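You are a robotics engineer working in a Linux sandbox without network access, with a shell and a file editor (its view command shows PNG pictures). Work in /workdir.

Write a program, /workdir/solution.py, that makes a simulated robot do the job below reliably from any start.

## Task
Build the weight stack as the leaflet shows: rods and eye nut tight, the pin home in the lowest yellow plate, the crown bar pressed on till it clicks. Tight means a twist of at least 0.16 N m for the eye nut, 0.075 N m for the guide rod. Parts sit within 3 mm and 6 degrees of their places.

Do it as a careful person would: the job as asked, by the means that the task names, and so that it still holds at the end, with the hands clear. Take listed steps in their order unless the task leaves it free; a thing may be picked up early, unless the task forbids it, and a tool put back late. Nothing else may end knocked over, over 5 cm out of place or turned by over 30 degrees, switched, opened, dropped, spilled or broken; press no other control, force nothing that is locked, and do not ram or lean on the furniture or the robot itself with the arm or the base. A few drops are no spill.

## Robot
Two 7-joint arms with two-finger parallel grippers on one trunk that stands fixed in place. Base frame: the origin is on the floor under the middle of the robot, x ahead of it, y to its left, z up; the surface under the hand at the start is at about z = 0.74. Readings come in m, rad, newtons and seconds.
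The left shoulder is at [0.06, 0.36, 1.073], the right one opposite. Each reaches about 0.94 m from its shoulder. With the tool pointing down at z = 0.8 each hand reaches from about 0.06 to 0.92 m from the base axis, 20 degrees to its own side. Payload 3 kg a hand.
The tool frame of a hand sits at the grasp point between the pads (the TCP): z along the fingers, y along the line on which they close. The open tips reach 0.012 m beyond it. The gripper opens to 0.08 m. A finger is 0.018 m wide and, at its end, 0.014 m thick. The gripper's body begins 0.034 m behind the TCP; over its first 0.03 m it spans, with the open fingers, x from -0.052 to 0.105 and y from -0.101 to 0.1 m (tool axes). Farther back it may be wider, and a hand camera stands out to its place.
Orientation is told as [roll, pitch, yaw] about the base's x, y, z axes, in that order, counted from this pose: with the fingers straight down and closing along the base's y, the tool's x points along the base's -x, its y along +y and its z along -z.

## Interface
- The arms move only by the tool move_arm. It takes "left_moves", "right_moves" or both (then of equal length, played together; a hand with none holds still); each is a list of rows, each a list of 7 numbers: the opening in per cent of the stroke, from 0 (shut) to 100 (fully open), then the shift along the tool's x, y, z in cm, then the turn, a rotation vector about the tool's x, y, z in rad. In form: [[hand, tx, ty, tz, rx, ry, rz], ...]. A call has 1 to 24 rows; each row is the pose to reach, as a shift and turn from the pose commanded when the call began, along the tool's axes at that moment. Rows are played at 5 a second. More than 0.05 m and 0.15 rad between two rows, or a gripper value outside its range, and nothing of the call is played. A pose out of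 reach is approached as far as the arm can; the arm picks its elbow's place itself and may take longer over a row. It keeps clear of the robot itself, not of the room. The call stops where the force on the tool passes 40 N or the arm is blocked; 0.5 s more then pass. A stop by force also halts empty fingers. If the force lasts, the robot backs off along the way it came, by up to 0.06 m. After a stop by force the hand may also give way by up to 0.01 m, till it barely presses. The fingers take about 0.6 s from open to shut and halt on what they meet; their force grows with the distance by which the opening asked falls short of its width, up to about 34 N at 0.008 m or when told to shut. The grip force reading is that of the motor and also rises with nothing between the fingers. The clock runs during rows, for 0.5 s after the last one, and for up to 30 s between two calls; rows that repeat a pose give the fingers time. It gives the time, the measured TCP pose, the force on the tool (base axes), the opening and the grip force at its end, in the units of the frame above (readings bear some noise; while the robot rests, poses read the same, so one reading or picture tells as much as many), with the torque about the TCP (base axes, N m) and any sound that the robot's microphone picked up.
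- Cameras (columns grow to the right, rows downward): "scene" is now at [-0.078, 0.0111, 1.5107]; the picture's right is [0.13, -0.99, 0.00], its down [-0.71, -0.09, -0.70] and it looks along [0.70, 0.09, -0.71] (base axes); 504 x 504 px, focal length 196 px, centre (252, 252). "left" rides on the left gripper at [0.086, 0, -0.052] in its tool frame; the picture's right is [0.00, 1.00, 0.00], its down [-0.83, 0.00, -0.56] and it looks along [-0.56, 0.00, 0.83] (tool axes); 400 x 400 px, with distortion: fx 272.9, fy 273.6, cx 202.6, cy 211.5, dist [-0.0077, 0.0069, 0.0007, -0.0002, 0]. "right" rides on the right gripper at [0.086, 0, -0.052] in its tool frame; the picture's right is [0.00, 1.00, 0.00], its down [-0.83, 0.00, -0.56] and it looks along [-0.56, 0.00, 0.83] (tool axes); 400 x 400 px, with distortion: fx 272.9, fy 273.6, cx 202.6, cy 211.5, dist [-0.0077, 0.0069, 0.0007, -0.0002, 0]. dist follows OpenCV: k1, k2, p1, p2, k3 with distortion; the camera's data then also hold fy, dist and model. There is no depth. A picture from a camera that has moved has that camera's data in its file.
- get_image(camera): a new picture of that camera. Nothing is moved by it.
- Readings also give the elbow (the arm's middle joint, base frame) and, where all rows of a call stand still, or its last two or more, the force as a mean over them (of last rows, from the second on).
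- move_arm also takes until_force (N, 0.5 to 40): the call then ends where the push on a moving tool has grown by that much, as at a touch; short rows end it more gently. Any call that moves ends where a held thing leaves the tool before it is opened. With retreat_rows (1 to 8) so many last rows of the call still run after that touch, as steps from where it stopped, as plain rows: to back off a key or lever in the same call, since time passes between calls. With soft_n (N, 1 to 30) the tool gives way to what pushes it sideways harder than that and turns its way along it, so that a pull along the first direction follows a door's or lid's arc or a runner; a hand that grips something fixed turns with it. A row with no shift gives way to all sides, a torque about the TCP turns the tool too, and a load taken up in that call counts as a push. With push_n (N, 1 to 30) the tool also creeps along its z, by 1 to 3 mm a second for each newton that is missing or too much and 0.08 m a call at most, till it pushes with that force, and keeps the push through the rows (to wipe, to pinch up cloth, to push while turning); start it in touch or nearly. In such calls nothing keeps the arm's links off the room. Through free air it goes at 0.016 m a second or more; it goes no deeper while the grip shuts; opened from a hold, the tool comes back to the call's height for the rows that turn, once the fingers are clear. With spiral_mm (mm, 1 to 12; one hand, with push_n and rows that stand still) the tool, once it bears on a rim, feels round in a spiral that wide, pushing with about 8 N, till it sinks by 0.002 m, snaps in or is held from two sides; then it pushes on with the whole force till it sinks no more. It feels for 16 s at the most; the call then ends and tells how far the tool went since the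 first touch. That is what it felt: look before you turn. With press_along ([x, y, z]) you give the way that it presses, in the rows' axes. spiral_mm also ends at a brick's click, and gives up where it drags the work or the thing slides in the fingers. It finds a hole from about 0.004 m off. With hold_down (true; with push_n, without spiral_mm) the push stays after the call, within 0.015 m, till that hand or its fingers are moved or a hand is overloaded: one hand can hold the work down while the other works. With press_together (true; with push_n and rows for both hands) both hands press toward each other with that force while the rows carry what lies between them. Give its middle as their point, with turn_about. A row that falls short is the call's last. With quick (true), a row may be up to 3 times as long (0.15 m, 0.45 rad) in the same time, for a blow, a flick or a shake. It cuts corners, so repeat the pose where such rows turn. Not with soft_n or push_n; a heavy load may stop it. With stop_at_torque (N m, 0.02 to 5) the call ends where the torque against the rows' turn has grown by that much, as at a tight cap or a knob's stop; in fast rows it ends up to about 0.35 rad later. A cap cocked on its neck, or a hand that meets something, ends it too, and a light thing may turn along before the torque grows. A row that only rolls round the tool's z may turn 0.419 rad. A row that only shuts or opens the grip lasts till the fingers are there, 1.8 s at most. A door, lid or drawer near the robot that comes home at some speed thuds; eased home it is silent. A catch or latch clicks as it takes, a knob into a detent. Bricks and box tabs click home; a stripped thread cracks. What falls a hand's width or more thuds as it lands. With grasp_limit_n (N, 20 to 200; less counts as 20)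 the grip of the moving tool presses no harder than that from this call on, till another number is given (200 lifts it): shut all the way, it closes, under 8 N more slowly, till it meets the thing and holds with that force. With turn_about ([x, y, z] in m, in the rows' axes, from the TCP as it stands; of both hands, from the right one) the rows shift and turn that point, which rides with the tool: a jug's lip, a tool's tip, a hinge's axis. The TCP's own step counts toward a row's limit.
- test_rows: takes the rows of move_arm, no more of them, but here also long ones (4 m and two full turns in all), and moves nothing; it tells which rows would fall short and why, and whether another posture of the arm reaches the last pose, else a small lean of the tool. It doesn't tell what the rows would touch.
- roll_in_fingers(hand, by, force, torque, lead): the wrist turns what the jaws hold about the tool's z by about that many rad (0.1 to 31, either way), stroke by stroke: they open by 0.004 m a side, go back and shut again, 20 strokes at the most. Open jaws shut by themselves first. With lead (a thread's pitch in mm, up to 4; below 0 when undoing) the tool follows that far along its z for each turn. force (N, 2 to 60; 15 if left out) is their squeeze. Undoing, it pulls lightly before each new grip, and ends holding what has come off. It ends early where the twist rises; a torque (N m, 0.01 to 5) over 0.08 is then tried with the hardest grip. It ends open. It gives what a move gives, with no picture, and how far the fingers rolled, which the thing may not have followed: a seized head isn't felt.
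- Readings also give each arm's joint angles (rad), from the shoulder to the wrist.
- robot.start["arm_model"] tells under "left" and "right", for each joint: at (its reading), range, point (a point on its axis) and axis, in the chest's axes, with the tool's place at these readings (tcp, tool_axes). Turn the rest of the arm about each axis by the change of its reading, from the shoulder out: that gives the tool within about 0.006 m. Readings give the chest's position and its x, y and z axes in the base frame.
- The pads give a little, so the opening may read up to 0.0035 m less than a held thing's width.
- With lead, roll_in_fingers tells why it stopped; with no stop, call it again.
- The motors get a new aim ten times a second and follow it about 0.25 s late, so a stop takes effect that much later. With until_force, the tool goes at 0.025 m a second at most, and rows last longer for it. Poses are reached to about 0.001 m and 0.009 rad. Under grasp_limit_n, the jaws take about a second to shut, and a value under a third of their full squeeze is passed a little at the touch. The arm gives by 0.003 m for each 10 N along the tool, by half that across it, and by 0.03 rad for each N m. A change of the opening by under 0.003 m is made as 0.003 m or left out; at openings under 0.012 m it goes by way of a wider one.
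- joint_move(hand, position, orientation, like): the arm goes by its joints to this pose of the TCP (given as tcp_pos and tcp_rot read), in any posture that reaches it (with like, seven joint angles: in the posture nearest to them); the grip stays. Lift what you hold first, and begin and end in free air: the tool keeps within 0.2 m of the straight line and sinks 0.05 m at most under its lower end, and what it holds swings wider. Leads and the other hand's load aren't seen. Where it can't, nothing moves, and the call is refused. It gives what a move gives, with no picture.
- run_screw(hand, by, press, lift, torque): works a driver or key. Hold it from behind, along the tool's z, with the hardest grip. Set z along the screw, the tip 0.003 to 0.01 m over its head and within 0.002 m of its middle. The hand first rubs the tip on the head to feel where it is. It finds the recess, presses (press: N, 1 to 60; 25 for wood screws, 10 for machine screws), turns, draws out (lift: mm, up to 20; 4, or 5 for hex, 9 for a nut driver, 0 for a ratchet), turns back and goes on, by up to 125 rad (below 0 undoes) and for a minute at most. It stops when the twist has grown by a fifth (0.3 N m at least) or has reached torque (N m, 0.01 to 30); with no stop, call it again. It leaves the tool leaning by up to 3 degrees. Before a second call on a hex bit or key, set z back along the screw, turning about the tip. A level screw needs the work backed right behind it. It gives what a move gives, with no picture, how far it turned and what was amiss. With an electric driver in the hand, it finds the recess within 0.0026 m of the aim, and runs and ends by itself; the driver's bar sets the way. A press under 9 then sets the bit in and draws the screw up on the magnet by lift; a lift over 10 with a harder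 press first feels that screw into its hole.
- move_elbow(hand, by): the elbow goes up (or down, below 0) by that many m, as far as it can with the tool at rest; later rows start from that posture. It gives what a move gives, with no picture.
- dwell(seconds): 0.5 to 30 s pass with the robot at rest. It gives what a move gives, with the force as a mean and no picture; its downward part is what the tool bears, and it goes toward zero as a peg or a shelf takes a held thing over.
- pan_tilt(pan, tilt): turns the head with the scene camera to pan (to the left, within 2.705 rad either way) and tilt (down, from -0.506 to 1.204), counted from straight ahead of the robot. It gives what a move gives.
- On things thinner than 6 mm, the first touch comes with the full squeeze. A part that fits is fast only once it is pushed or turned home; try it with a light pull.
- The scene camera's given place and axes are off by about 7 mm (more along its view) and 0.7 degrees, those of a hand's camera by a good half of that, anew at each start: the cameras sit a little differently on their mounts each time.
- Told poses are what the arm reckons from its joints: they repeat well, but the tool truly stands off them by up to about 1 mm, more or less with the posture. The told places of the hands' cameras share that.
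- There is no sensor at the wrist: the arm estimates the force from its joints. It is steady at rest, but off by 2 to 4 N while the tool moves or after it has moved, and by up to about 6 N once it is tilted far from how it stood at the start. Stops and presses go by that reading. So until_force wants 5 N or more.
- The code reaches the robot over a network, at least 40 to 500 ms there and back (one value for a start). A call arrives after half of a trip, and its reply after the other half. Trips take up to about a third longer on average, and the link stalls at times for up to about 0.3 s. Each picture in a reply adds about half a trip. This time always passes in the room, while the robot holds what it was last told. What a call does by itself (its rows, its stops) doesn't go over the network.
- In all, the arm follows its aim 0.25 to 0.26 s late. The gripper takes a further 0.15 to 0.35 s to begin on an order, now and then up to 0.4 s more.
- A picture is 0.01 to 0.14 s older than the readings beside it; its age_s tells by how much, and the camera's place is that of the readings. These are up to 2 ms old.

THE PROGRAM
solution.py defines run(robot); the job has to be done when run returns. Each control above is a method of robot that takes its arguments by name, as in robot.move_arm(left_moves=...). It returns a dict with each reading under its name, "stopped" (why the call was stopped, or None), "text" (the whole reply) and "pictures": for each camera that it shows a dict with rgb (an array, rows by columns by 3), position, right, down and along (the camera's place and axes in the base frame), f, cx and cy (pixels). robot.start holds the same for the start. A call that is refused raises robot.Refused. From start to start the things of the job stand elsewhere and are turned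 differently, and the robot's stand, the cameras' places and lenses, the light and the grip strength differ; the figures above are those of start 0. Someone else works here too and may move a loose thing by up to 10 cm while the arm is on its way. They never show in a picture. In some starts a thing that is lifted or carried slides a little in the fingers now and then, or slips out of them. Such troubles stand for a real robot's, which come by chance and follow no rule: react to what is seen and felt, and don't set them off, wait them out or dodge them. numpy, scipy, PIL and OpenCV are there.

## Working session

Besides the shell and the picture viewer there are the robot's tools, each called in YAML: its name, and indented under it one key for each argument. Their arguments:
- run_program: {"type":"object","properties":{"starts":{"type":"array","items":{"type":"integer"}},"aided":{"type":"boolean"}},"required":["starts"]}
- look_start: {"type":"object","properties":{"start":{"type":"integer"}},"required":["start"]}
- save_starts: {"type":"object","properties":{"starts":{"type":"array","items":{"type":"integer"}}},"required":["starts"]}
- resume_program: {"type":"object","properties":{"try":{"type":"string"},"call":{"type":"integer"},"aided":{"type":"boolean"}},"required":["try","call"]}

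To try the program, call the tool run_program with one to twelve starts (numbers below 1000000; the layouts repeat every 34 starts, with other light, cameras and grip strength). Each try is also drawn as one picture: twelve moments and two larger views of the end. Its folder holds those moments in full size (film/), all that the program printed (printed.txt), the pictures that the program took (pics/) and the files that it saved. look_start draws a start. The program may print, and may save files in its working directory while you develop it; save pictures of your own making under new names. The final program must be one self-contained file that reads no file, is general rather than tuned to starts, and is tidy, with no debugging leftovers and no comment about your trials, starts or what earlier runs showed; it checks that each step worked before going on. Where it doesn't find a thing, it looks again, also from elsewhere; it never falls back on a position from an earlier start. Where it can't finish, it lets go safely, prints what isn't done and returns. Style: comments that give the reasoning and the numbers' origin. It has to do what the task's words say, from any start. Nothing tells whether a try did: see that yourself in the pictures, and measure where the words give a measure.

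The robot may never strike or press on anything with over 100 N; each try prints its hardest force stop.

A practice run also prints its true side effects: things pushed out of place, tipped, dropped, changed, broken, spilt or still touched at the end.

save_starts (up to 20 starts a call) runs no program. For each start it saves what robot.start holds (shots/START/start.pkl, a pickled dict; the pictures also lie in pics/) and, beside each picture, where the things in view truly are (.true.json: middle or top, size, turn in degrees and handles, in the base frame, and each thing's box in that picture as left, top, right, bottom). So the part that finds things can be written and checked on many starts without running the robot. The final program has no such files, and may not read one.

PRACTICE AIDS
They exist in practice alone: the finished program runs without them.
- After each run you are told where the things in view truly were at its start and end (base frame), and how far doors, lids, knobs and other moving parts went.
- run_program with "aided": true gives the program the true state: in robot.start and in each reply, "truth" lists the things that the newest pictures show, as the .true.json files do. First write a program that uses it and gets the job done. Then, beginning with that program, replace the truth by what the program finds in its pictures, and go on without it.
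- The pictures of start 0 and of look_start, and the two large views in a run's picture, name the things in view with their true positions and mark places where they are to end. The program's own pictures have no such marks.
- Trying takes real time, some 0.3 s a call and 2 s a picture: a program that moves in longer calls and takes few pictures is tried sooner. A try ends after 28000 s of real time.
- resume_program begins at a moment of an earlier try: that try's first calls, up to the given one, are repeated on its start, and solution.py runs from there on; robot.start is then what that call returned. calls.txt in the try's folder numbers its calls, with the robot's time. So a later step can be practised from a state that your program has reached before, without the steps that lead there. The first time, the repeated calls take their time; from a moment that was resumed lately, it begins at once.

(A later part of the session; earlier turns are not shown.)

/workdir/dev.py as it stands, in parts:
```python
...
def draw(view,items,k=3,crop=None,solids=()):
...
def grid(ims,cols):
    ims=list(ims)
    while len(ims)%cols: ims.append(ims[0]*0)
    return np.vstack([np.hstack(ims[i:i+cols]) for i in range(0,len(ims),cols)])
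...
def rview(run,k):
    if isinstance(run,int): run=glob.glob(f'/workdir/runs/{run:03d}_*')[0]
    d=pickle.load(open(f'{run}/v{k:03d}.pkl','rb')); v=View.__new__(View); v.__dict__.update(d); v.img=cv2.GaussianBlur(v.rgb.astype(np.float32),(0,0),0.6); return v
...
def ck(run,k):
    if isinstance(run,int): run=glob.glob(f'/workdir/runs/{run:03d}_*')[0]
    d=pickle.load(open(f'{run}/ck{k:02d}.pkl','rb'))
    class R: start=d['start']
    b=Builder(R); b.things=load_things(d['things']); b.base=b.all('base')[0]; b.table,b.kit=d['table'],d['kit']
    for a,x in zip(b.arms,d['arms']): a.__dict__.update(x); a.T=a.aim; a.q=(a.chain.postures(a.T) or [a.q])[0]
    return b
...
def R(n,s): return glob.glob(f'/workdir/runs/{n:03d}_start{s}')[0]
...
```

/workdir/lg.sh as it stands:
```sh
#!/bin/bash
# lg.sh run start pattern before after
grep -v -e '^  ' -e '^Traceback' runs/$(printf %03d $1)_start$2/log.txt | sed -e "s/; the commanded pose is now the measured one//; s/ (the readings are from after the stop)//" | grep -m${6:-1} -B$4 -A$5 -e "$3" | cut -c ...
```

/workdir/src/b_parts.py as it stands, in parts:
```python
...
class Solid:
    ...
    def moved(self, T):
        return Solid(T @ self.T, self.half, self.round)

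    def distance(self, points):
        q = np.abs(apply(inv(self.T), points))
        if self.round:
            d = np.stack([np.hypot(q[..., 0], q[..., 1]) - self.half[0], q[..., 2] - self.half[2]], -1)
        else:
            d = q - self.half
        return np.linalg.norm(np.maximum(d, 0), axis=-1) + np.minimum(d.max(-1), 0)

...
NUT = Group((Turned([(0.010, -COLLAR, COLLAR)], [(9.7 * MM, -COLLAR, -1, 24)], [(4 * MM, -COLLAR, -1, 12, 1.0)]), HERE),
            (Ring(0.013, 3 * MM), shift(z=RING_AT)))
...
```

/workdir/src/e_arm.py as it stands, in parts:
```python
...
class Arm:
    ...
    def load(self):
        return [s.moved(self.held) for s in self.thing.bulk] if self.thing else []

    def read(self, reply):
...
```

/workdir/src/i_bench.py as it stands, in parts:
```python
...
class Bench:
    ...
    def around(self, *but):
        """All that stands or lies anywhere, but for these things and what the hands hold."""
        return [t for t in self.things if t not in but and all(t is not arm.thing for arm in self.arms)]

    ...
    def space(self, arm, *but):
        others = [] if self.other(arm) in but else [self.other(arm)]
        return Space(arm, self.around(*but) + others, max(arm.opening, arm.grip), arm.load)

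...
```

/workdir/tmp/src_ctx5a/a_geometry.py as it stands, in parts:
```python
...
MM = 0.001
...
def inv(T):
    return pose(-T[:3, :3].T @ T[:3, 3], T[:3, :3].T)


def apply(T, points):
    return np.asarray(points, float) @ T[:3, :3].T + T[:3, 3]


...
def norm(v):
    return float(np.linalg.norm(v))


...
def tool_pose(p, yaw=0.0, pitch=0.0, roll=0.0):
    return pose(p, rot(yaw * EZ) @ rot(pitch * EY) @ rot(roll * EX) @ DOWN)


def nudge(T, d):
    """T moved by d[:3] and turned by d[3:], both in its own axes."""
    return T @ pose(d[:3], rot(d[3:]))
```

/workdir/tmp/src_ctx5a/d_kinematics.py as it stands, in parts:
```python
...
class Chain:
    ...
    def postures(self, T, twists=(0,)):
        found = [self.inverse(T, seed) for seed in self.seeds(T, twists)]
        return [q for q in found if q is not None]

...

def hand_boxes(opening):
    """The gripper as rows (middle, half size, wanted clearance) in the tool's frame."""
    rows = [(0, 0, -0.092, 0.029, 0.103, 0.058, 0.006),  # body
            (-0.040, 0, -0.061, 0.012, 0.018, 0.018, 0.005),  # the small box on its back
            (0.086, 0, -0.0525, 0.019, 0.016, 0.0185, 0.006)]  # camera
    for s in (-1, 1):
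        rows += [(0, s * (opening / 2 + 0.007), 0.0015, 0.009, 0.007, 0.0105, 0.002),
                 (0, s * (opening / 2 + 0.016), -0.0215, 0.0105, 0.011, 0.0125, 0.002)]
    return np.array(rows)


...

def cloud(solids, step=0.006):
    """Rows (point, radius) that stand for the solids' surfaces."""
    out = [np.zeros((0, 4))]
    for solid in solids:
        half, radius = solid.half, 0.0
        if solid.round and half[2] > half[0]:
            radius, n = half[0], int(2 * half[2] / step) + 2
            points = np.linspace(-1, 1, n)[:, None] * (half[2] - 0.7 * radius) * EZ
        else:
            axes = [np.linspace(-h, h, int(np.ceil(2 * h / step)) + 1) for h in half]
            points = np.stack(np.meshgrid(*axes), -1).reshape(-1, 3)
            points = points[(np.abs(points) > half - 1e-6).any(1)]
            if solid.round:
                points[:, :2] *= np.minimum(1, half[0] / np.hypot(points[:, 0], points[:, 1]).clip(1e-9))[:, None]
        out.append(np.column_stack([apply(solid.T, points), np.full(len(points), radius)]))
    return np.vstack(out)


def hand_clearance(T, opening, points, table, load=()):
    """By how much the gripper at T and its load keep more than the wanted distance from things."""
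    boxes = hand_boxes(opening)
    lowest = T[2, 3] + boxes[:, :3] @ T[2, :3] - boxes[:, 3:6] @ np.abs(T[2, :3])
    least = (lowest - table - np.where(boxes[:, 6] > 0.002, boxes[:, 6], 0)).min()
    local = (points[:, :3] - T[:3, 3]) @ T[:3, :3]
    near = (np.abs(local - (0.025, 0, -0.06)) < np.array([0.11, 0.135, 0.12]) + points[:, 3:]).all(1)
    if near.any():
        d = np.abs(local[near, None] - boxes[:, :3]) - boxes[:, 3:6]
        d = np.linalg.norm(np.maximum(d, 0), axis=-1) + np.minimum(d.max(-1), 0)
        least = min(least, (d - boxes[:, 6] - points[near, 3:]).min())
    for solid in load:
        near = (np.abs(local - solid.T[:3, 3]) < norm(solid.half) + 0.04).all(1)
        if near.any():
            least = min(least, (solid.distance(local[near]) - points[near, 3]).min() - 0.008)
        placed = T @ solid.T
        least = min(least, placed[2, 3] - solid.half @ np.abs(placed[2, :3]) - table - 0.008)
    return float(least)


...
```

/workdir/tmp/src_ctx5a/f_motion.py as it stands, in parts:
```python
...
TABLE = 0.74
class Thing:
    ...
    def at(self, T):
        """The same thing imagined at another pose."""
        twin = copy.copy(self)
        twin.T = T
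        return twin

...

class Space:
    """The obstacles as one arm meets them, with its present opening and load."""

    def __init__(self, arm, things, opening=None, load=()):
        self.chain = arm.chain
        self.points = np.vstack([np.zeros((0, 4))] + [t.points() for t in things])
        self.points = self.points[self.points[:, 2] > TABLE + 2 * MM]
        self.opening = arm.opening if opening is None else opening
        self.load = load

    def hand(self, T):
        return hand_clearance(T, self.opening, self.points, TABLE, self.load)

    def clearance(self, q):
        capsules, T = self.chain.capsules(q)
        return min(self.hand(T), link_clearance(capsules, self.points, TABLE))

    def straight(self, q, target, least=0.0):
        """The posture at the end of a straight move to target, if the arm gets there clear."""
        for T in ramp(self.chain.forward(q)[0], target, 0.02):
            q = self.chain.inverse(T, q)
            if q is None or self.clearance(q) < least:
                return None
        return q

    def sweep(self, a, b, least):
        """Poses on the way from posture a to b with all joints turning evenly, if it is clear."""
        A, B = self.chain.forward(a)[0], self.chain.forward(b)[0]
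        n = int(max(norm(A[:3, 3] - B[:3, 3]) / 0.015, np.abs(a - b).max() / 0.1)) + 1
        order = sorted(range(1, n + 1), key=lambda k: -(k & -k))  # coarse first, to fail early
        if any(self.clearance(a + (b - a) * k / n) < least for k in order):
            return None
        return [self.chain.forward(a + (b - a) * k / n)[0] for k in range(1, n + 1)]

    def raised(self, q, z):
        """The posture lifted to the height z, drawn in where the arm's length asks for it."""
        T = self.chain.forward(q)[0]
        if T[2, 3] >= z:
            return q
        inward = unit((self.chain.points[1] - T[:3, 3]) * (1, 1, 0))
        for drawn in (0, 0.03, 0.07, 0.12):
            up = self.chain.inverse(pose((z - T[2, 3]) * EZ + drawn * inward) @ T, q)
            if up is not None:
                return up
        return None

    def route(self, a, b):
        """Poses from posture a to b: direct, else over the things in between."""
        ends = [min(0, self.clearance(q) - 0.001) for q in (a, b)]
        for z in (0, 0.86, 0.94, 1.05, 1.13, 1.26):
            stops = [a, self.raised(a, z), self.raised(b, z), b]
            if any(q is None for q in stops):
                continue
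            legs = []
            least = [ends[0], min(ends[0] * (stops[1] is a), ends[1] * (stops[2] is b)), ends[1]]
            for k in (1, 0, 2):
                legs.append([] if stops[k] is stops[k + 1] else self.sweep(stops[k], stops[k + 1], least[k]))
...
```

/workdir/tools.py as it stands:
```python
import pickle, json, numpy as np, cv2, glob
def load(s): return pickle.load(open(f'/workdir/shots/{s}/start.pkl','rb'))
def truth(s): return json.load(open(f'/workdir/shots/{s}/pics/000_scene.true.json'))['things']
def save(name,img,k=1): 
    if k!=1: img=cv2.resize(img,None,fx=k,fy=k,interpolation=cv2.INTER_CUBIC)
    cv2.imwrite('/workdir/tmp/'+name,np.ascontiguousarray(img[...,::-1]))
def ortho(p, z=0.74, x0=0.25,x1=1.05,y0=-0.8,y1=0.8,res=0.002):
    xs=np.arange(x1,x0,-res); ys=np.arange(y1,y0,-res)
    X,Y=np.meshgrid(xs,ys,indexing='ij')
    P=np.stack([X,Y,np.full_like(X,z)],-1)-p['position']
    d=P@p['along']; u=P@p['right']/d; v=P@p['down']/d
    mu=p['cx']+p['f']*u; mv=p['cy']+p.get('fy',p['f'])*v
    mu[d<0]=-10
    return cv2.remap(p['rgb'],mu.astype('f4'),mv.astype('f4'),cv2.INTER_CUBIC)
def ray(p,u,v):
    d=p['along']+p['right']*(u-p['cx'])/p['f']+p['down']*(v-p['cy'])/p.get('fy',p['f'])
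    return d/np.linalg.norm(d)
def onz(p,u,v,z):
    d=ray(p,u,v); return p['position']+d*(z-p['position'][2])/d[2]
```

```bash
cd /workdir; cp -r src tmp/src_ctx6; python3 - <<'E'
p='src/d_kinematics.py'; s=open(p).read()
s=s[:s.index('def hand_clearance')].rstrip()+'\n'
s=s.replace('''def cloud(solids''','''def segment_gaps(points, a, b):
    d, along = points - a, b - a
    t = np.clip((d * along).sum(-1) / (along * along).sum(-1), 0, 1)
    return np.linalg.norm(d - t[..., None] * along, axis=-1)


def box_gaps(points, boxes):
    d = np.abs(points[:, None] - boxes[:, :3]) - boxes[:, 3:6]
    return np.linalg.norm(np.maximum(d, 0), axis=-1) + np.minimum(d.max(-1), 0)


def cloud(solids''')
s=s.replace('''def hand_boxes(opening):''','''@functools.lru_cache(16)
def hand_boxes(opening):''')
open(p,'w').write(s)
p='src/f_motion.py'; s=open(p).read()
a=s.index('class Space:'); b=s.index('    def straight(')
s=s[:a]+'''class Space:
    """The obstacles as one arm meets them, with its present opening and load.

    A clearance is by how much the arm keeps more than the wanted distance from them.
    """

    def __init__(self, arm, things, opening=None, load=()):
        self.chain = arm.chain
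        self.opening = arm.opening if opening is None else opening
        self.load = load
        points = np.vstack([np.zeros((0, 4))] + [t.points() for t in things])
        self.points = points[points[:, 2] > TABLE + 2 * MM]
        # Sorted into cubes of 30 mm, only the points near a link need be looked at.
        cubes = np.floor(self.points[:, :3] / 0.03)
        _, first, self.cube = np.unique(cubes @ (1, 300, 90000), return_index=True, return_inverse=True)
        self.middles, self.radii = (cubes[first] + 0.5) * 0.03, np.full(len(first), 0.026)
        np.maximum.at(self.radii, self.cube, 0.026 + self.points[:, 3])

    def near(self, gaps):
        """The points of those cubes whose middles have such gaps to a thing that they may touch it."""
        close = gaps < self.radii
        return self.points[close[self.cube]] if close.any() else self.points[:0]

    def hand(self, T):
        boxes, back = hand_boxes(self.opening), inv(T)
        lowest = T[2, 3] + boxes[:, :3] @ T[2, :3] - boxes[:, 3:6] @ np.abs(T[2, :3])
        least = (lowest - TABLE - np.where(boxes[:, 6] > 0.002, boxes[:, 6], 0)).min()
        middles = apply(back, self.middles)
        gaps = np.linalg.norm(middles - (0, 0, -0.07), axis=1) - 0.15
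        gaps[gaps < self.radii] = box_gaps(middles[gaps < self.radii], boxes).min(1) - 0.006
        near = self.near(gaps)
        least = (box_gaps(apply(back, near[:, :3]), boxes) - boxes[:, 6] - near[:, 3:]).min(initial=least)
        for solid in self.load:
            near, placed = self.near(solid.distance(middles) - 0.008), solid.moved(T)
            least = min(least, placed.T[2, 3] - solid.half @ np.abs(placed.T[2, :3]) - TABLE - 0.008)
            least = (placed.distance(near[:, :3]) - near[:, 3] - 0.008).min(initial=least)
        return min(float(least), 0.001)

    def clearance(self, q):
        capsules, T = self.chain.capsules(q)
        a, b, need = capsules[:, :3], capsules[:, 3:6], capsules[:, 6] + capsules[:, 7]
        least = min(self.hand(T), (np.minimum(a[:, 2], b[:, 2]) - need - TABLE).min())
        for k, gaps in enumerate((segment_gaps(self.middles[:, None], a, b) - need).T):
            near = self.near(gaps)
            if len(near):
                least = min(least, (segment_gaps(near[:, :3], a[k], b[k]) - near[:, 3]).min() - need[k])
        return float(least)

'''+s[b:]
open(p,'w').write(s)
E
python3 - <<'E'
exec(open('/workdir/dev.py').read())
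old={}; exec(open('/workdir/tmp/src_ctx6/a_geometry.py').read(),old)
for f in 'b_parts c_vision d_kinematics e_arm f_motion'.split(): exec(open(f'/workdir/tmp/src_ctx6/{f}.py').read(),old)
b=ck(R(35,0),1); sp=b.space(b.left); so=old['Space'](b.left,b.around()+[b.right],.08,[])
rng=np.random.default_rng(0); Q=[]
while len(Q)<300: Q+=b.left.chain.postures(tool_pose(rng.uniform((.4,-.2,.75),(.85,.6,1.0)),rng.uniform(-3,3),rng.uniform(-.4,.6)))
t=time.time(); A=np.array([sp.clearance(q) for q in Q]); t1=time.time(); B=np.array([so.clearance(q) for q in Q]); print((t1-t)/.3,(time.time()-t1)/.3,np.abs(np.minimum(A,0)-np.minimum(B,0)).max(),(A<0).mean())
t=time.time(); b.space(b.left); print(time.time()-t)
E
```

```text
0.8593193689982097 3.4258159001668296 2.636779683484747e-16 0.17333333333333334
0.002229452133178711
```

```bash
cd /workdir; ./lg.sh 35 4 "left the tool" 4 16 | cut -c1-150; echo; ./lg.sh 35 2 "TROUBLE nut" 1 1 8 | cut -c1-260 | tail -22; grep -h -A12 "^\[.* ring " runs/035_start22/log.txt | grep -v '^  ' | head -5; grep "out of reach" runs/035_start22/log.txt | cut -c1-330 | head -3
```

```text
[231 839s v49] locate rod 0.7528 89 [ 0.842 -0.535 -0.984] [ 0.0013  0.0037 -0.    ] [0.249 0.337 0.221] 0.7528
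[233 842s v49] === checkpoint 4 call 233 cpu 23 q3 0.321 -0.143
[233 842s v49] --- step 2 buffer
[236 849s v50] confirm buffer 0.9355 [ 0.35  -0.274  0.   ]
[241 859s v50]    !! move_arm stopped in row 2 (right hand): the held thing left the tool
[241 859s v50] TROUBLE buffer right arm: stopped in row 2 (right hand): the held thing left the tool
[247 866s v51] confirm buffer 0.9081 [-0.0038 -0.2836  0.    ]
[251 874s v51]    !! move_arm stopped in row 2 (right hand): the held thing left the tool
[251 874s v51] TROUBLE buffer right arm: stopped in row 2 (right hand): the held thing left the tool
[257 882s v52] confirm buffer 0.9677 [ 0.07  -0.342  0.   ]
[260 889s v52]    !! move_arm stopped in row 2 (right hand): the held thing left the tool
[260 889s v52] TROUBLE buffer right arm: stopped in row 2 (right hand): the held thing left the tool
[266 897s v53] confirm buffer 0.9242 [-0.176  0.351  0.   ]
[275 911s v55] anchor 0.7811 201 [0.633 0.116 0.418] [ 0.0001  0.0016 -0.0037] [0.0527 0.0954 0.1829]
[275 911s v55] regard buffer 0.8027 43 [-0.733  1.354  0.666] [ 0.0002 -0.0424  0.    ] [0.318 0.095 0.257] [0.0069 0.0079 0.01  ]
[281 922s v55]    !! move_arm stopped in row 8 (right hand): touch
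[281 922s v55] caught buffer [ 0.0004 -0.0004  0.0252] [-0.5  1.4 -1.1]
[282 929s v55]    !! move_arm the right tool went since the first touch: [0.0003, 0.0007, 0.0] | stopped in row 2 (right hand): it sank and bears agai
[284 932s v55]    !! move_arm heard: thud
[287 938s v56] anchor 0.774 208 [ 1.267  0.474 -0.188] [ 0.0007 -0.0013 -0.0002] [0.1328 0.091  0.1559]
[287 938s v56] locate buffer 1 40 [ 0.274 -0.267  0.496] [ 0.0051  0.0087 -0.    ] [0.2041 0.2829 0.2356] 1

[762 1701s v127] bad hold nut left 0.0221 31.9 [0.481 0.054 0.756]
[762 1701s v127] TROUBLE nut the left hand does not hold the nut as it should
[777 1756s v131]    !! move_elbow left hand out of reach, approached as far as the arm can: row 1
--
[807 1819s v137]    !! move_arm left hand out of reach, approached as far as the arm can: row 5 (row 5: joint 6 at its end (1 is at the shoulder); short by 0.016 m and 0.087 rad)
[807 1819s v137] TROUBLE nut left arm: a pose was out of reach
[813 1836s v137] put aside nut [0.405 0.1   0.75 ] -3.608e-18 0.0004996
--
[830 1869s v141] pass 0.4821 [ 0.977  1.267 -0.234] [0.0175 0.0106 0.0885]
[839 1884s v141] TROUBLE nut no clear way for the left arm
[841 1886s v141] TROUBLE nut no place to lay down the nut
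[843 1888s v141] TROUBLE nut no place to lay down the nut
[845 1890s v141] TROUBLE nut no place to lay down the nut
[847 1892s v141] TROUBLE nut no place to lay down the nut
[847 1892s v141] Traceback (most recent call last):
[378 1322s v66]    !! move_elbow right hand out of reach, approached as far as the arm can: row 1
[507 1635s v87]    !! move_elbow left hand out of reach, approached as far as the arm can: row 1 | stops so far: 1, the hardest at 40 N
[593 1824s v98]    !! move_elbow right hand out of reach, approached as far as the arm can: row 1 | stops so far: 1, the hardest at 40 N
```

```bash
cd /workdir; ./lg.sh 35 22 "confirm nut" 0 42 | sed 's/ | stops so far: 1, the hardest at 40 N//; s/stops so far: 1, the hardest at 40 N | //' | cut -c1-175; ./lg.sh 35 7 "step 15" 0 22 | cut -c1-150
```

```text
[935 2710s v159] confirm nut 0.5788066 [ 0.  -1.5 -1.8]
[936 2713s v159] drag nut right [ 0.845 -0.297  0.751] [ 0.74  -0.146  0.753] 0 [ 0.123  0.086 -0.989]
[938 2718s v159]    !! move_arm stopped in row 7 (right hand): touch
[953 2760s v164] confirm nut 0.56758404 [-0.377 -0.     0.468]
[965 2791s v165] pass 0.6545 [-0.6 -0.4 -1.9] [ 0.0227  0.0055 -0.0023]
[977 2817s v165]    !! move_elbow right hand out of reach, approached as far as the arm can: row 1
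[977 2817s v165] elbow right 0.2393 0.192 [ 0.0023 -0.0015 -0.0023]
[981 2828s v166] anchor 0.6596 188 [-1.259 -1.308 -0.259] [-0.0045  0.0019 -0.018 ] [0.0566 0.0427 0.0751]
[983 2833s v167] anchor 0.7716 162 [-1.104 -1.493  0.054] [-0.0008 -0.0016 -0.0186] [0.135 0.333 0.157]
[983 2833s v167] regard nut 0.6667 66 [-3.3  0.7 -1. ] [-0.0276  0.1237 -0.0111] [0.347 0.205 0.162] [0.0059 0.0103 0.0086]
[989 2848s v167]    !! move_arm stopped in row 5 (left hand): touch
[989 2848s v167] touch nut [ 0.457  0.244 -0.461] [-0.1 -2.3  1.2]
[990 2852s v167] nut turned [0.4 0.4 8.8] [ 1.1 -5.   4.9]
[991 2854s v167] TROUBLE nut the nut's thread has not caught
[997 2873s v167] put aside nut [ 0.487 -0.025  0.747] 0.7854 0.001116
[1001 2883s v167]    !! move_elbow left hand out of reach, approached as far as the arm can: row 1
[1001 2883s v167] elbow left 0.176 -0.084 [-0.0006 -0.0013  0.003 ]
[1007 2896s v170] confirm nut 0.5112871 [-0.   4.5 -1.6]
[1016 2914s v171] anchor 0.6545 165 [-1.216 -0.82  -0.465] [-0.0015  0.0004 -0.0198] [0.0578 0.0454 0.0834]
[1018 2920s v172] anchor 0.8199 161 [-1.166 -0.936 -0.27 ] [ 0.0002  0.0012 -0.0158] [0.147 0.346 0.17 ]
[1018 2920s v172] regard nut 0.7069 58 [-5.2 -0.3 -2. ] [-0.0175  0.0895 -0.0108] [0.36  0.223 0.157] [0.0058 0.0104 0.0087]
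[1024 2935s v172]    !! move_arm stopped in row 5 (right hand): touch
[1024 2935s v172] touch nut [0.9 0.2 1.5] [ 0.5 -1.2 -1.8]
[1025 2947s v172]    !! move_arm the right tool went since the first touch: [0.0, -0.0052, -0.0036] | stopped in row 2 (right hand): it sank and bears again, or 
[1026 2948s v172]    !! move_arm stopped in row 3 (right hand): touch
[1026 2948s v172] touch nut [ 0.3 -4.6 -2.2] [-0.3 -0.4 -1.8]
[1027 2951s v172]    !! move_arm right hand out of reach, approached as far as the arm can: row 8 (row 8: joint 7 at its end (1 is at the shoulder); short by 0.0 m and 0.052 r
[1027 2951s v172] TROUBLE nut right arm: a pose was out of reach
[1030 2955s v172]    !! move_arm stopped in row 1 (right hand): touch
[1032 2959s v172]    !! move_arm right hand out of reach, approached as far as the arm can: row 2 (row 2: joint 7 at its end (1 is at the shoulder); short by 0.01 m and 0.0 ra
[1032 2959s v172] TROUBLE nut right arm: a pose was out of reach
[1038 2977s v172] elbow right 0.306 -2.852 [ 0.0014 -0.0014  0.0007]
[1044 2988s v175] confirm nut 0.03719412 [  -3.8   -2.1 -173.8]
[1082 3058s v192]    !! move_elbow right hand out of reach, approached as far as the arm can: row 1
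[1082 3058s v192] elbow right 0.2571 -2.843 [ 0.0005 -0.      0.0001]
[1117 3120s v208]    !! move_elbow right hand out of reach, approached as far as the arm can: row 1
[1117 3120s v208] elbow right -0.1537 -0.094 [0.0003 0.0004 0.0006]
[1135 3153s v216]    !! move_elbow left hand out of reach, approached as far as the arm can: row 1
[1135 3153s v216] elbow left -0.09137 0.192 [0.0002 0.     0.0002]
[1152 3180s v224] Traceback (most recent call last):
<run_path>.Hopeless: no nut can be found

[663 1560s v109] --- step 15 pin
[667 1574s v110] confirm pin 0.8704 [ 0.3 -1.5  0. ]
[678 1597s v111] anchor 0.4512 82 [0.277 0.161 0.67 ] [-0.0001 -0.0001  0.0049] [0.2844 0.1144 0.0827]
[678 1597s v111] regard pin 1 17 [ 1.287  1.336 -0.869] [0.0012 0.0026 0.0063] [1.114 0.107 1.052] [0.0097 0.0287 0.0074]
[685 1607s v112] anchor 0.569 116 [-0.705 -0.306  0.392] [0.0007 0.0002 0.0015] [0.227  0.0777 0.0586]
[685 1607s v112] hanging 0.2885 [0.742 0.076 0.151] [-0.0008 -0.2176  0.1167]
[685 1607s v112] TROUBLE pin the pin is not seen in its hole
[690 1614s v113] anchor 0.8319 119 [-0.085  -0.1062 -0.1029] [ 0.0017 -0.0004  0.0023] [0.154  0.0855 0.2162]
[690 1614s v113] locate pin 0.5769 52 [-27.9  -0.2  -2.2] [-0.0001 -0.0387  0.0054] [0.378 0.394 0.367] 0.381
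[692 1618s v114] anchor 0.8362 116 [ 0.0505 -0.1299 -0.1475] [0.0016 0.0011 0.0003] [0.1606 0.0978 0.2541]
[692 1618s v114] locate pin 0.74 50 [-21.6  -0.7  -9.3] [-0.0004 -0.2351  0.0043] [0.287 0.343 0.356] 0.2292
[692 1618s v114] TROUBLE pin no clear way for the left arm
[696 1626s v115] anchor 0.8923 130 [ 0.42  -0.361 -0.632] [-0.0006 -0.001   0.001 ] [0.1464 0.1046 0.2885]
[696 1626s v115] locate pin 0.5192 52 [-25.5  -0.1  -2.5] [ 0.0008 -0.1534 -0.0111] [0.235 0.422 0.321] 0.3673
[696 1626s v115] TROUBLE pin no clear view of the stack
[700 1630s v116] anchor 0.8846 130 [ 0.445 -0.441 -0.716] [-0.0006 -0.0011  0.0009] [0.1457 0.1067 0.2888]
[700 1630s v116] locate pin 0.6731 52 [-25.7  -0.2  -2.9] [-0.0002 -0.0644  0.0034] [0.237 0.432 0.318] 0.3061
[700 1630s v116] TROUBLE pin no clear view of the stack
[704 1634s v117] anchor 0.8769 130 [ 0.471 -0.409 -0.726] [-0.0005 -0.001   0.0009] [0.1458 0.1052 0.2889]
[704 1634s v117] locate pin 0.5769 52 [-25.6  -0.   -2.8] [ 0.0002 -0.0627 -0.0041] [0.238 0.431 0.31 ] 0.3061
[704 1634s v117] TROUBLE pin no clear view of the stack
[708 1637s v118] anchor 0.8769 130 [ 0.45  -0.425 -0.673] [-0.0005 -0.0008  0.001 ] [0.1478 0.1061 0.2892]
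[708 1637s v118] locate pin 0.6154 52 [-25.6  -0.1  -2.8] [-0.0001 -0.0611  0.0014] [0.237 0.432 0.319] 0.3265
```

```bash
cd /workdir; cat > tmp/z.py <<'E'
exec(open('/workdir/dev.py').read())
run=R(35,22); ims=[]
for k0,d in ((166,(-3.3,.7,-1.,-.0276,.1237,-.0111)),(171,(-5.2,-.3,-2.,-.0175,.0895,-.0108))):
    own=rview(run,k0); hv=rview(run,k0+1); P=own.T@own.held; P2=nudge(own.T,np.array(d)*(MM,MM,MM,1,1,1))@own.held
    print(own.held)
    for v in (hv,own): ims+=[draw(v,[(NUT,P)],4,380),draw(v,[(NUT,P2)],4,380)]
save('a.png',grid(ims,4))
E
python3 tmp/z.py
```

```text
[[-1.     -0.0025  0.001  -0.0001]
 [-0.0025  1.     -0.0036  0.0004]
 [-0.001  -0.0036 -1.      0.0408]
 [ 0.      0.      0.      1.    ]]
[[-1.     -0.0034  0.007  -0.0005]
 [-0.0034  1.     -0.002   0.    ]
 [-0.007  -0.002  -1.      0.0403]
 [ 0.      0.      0.      1.    ]]
```

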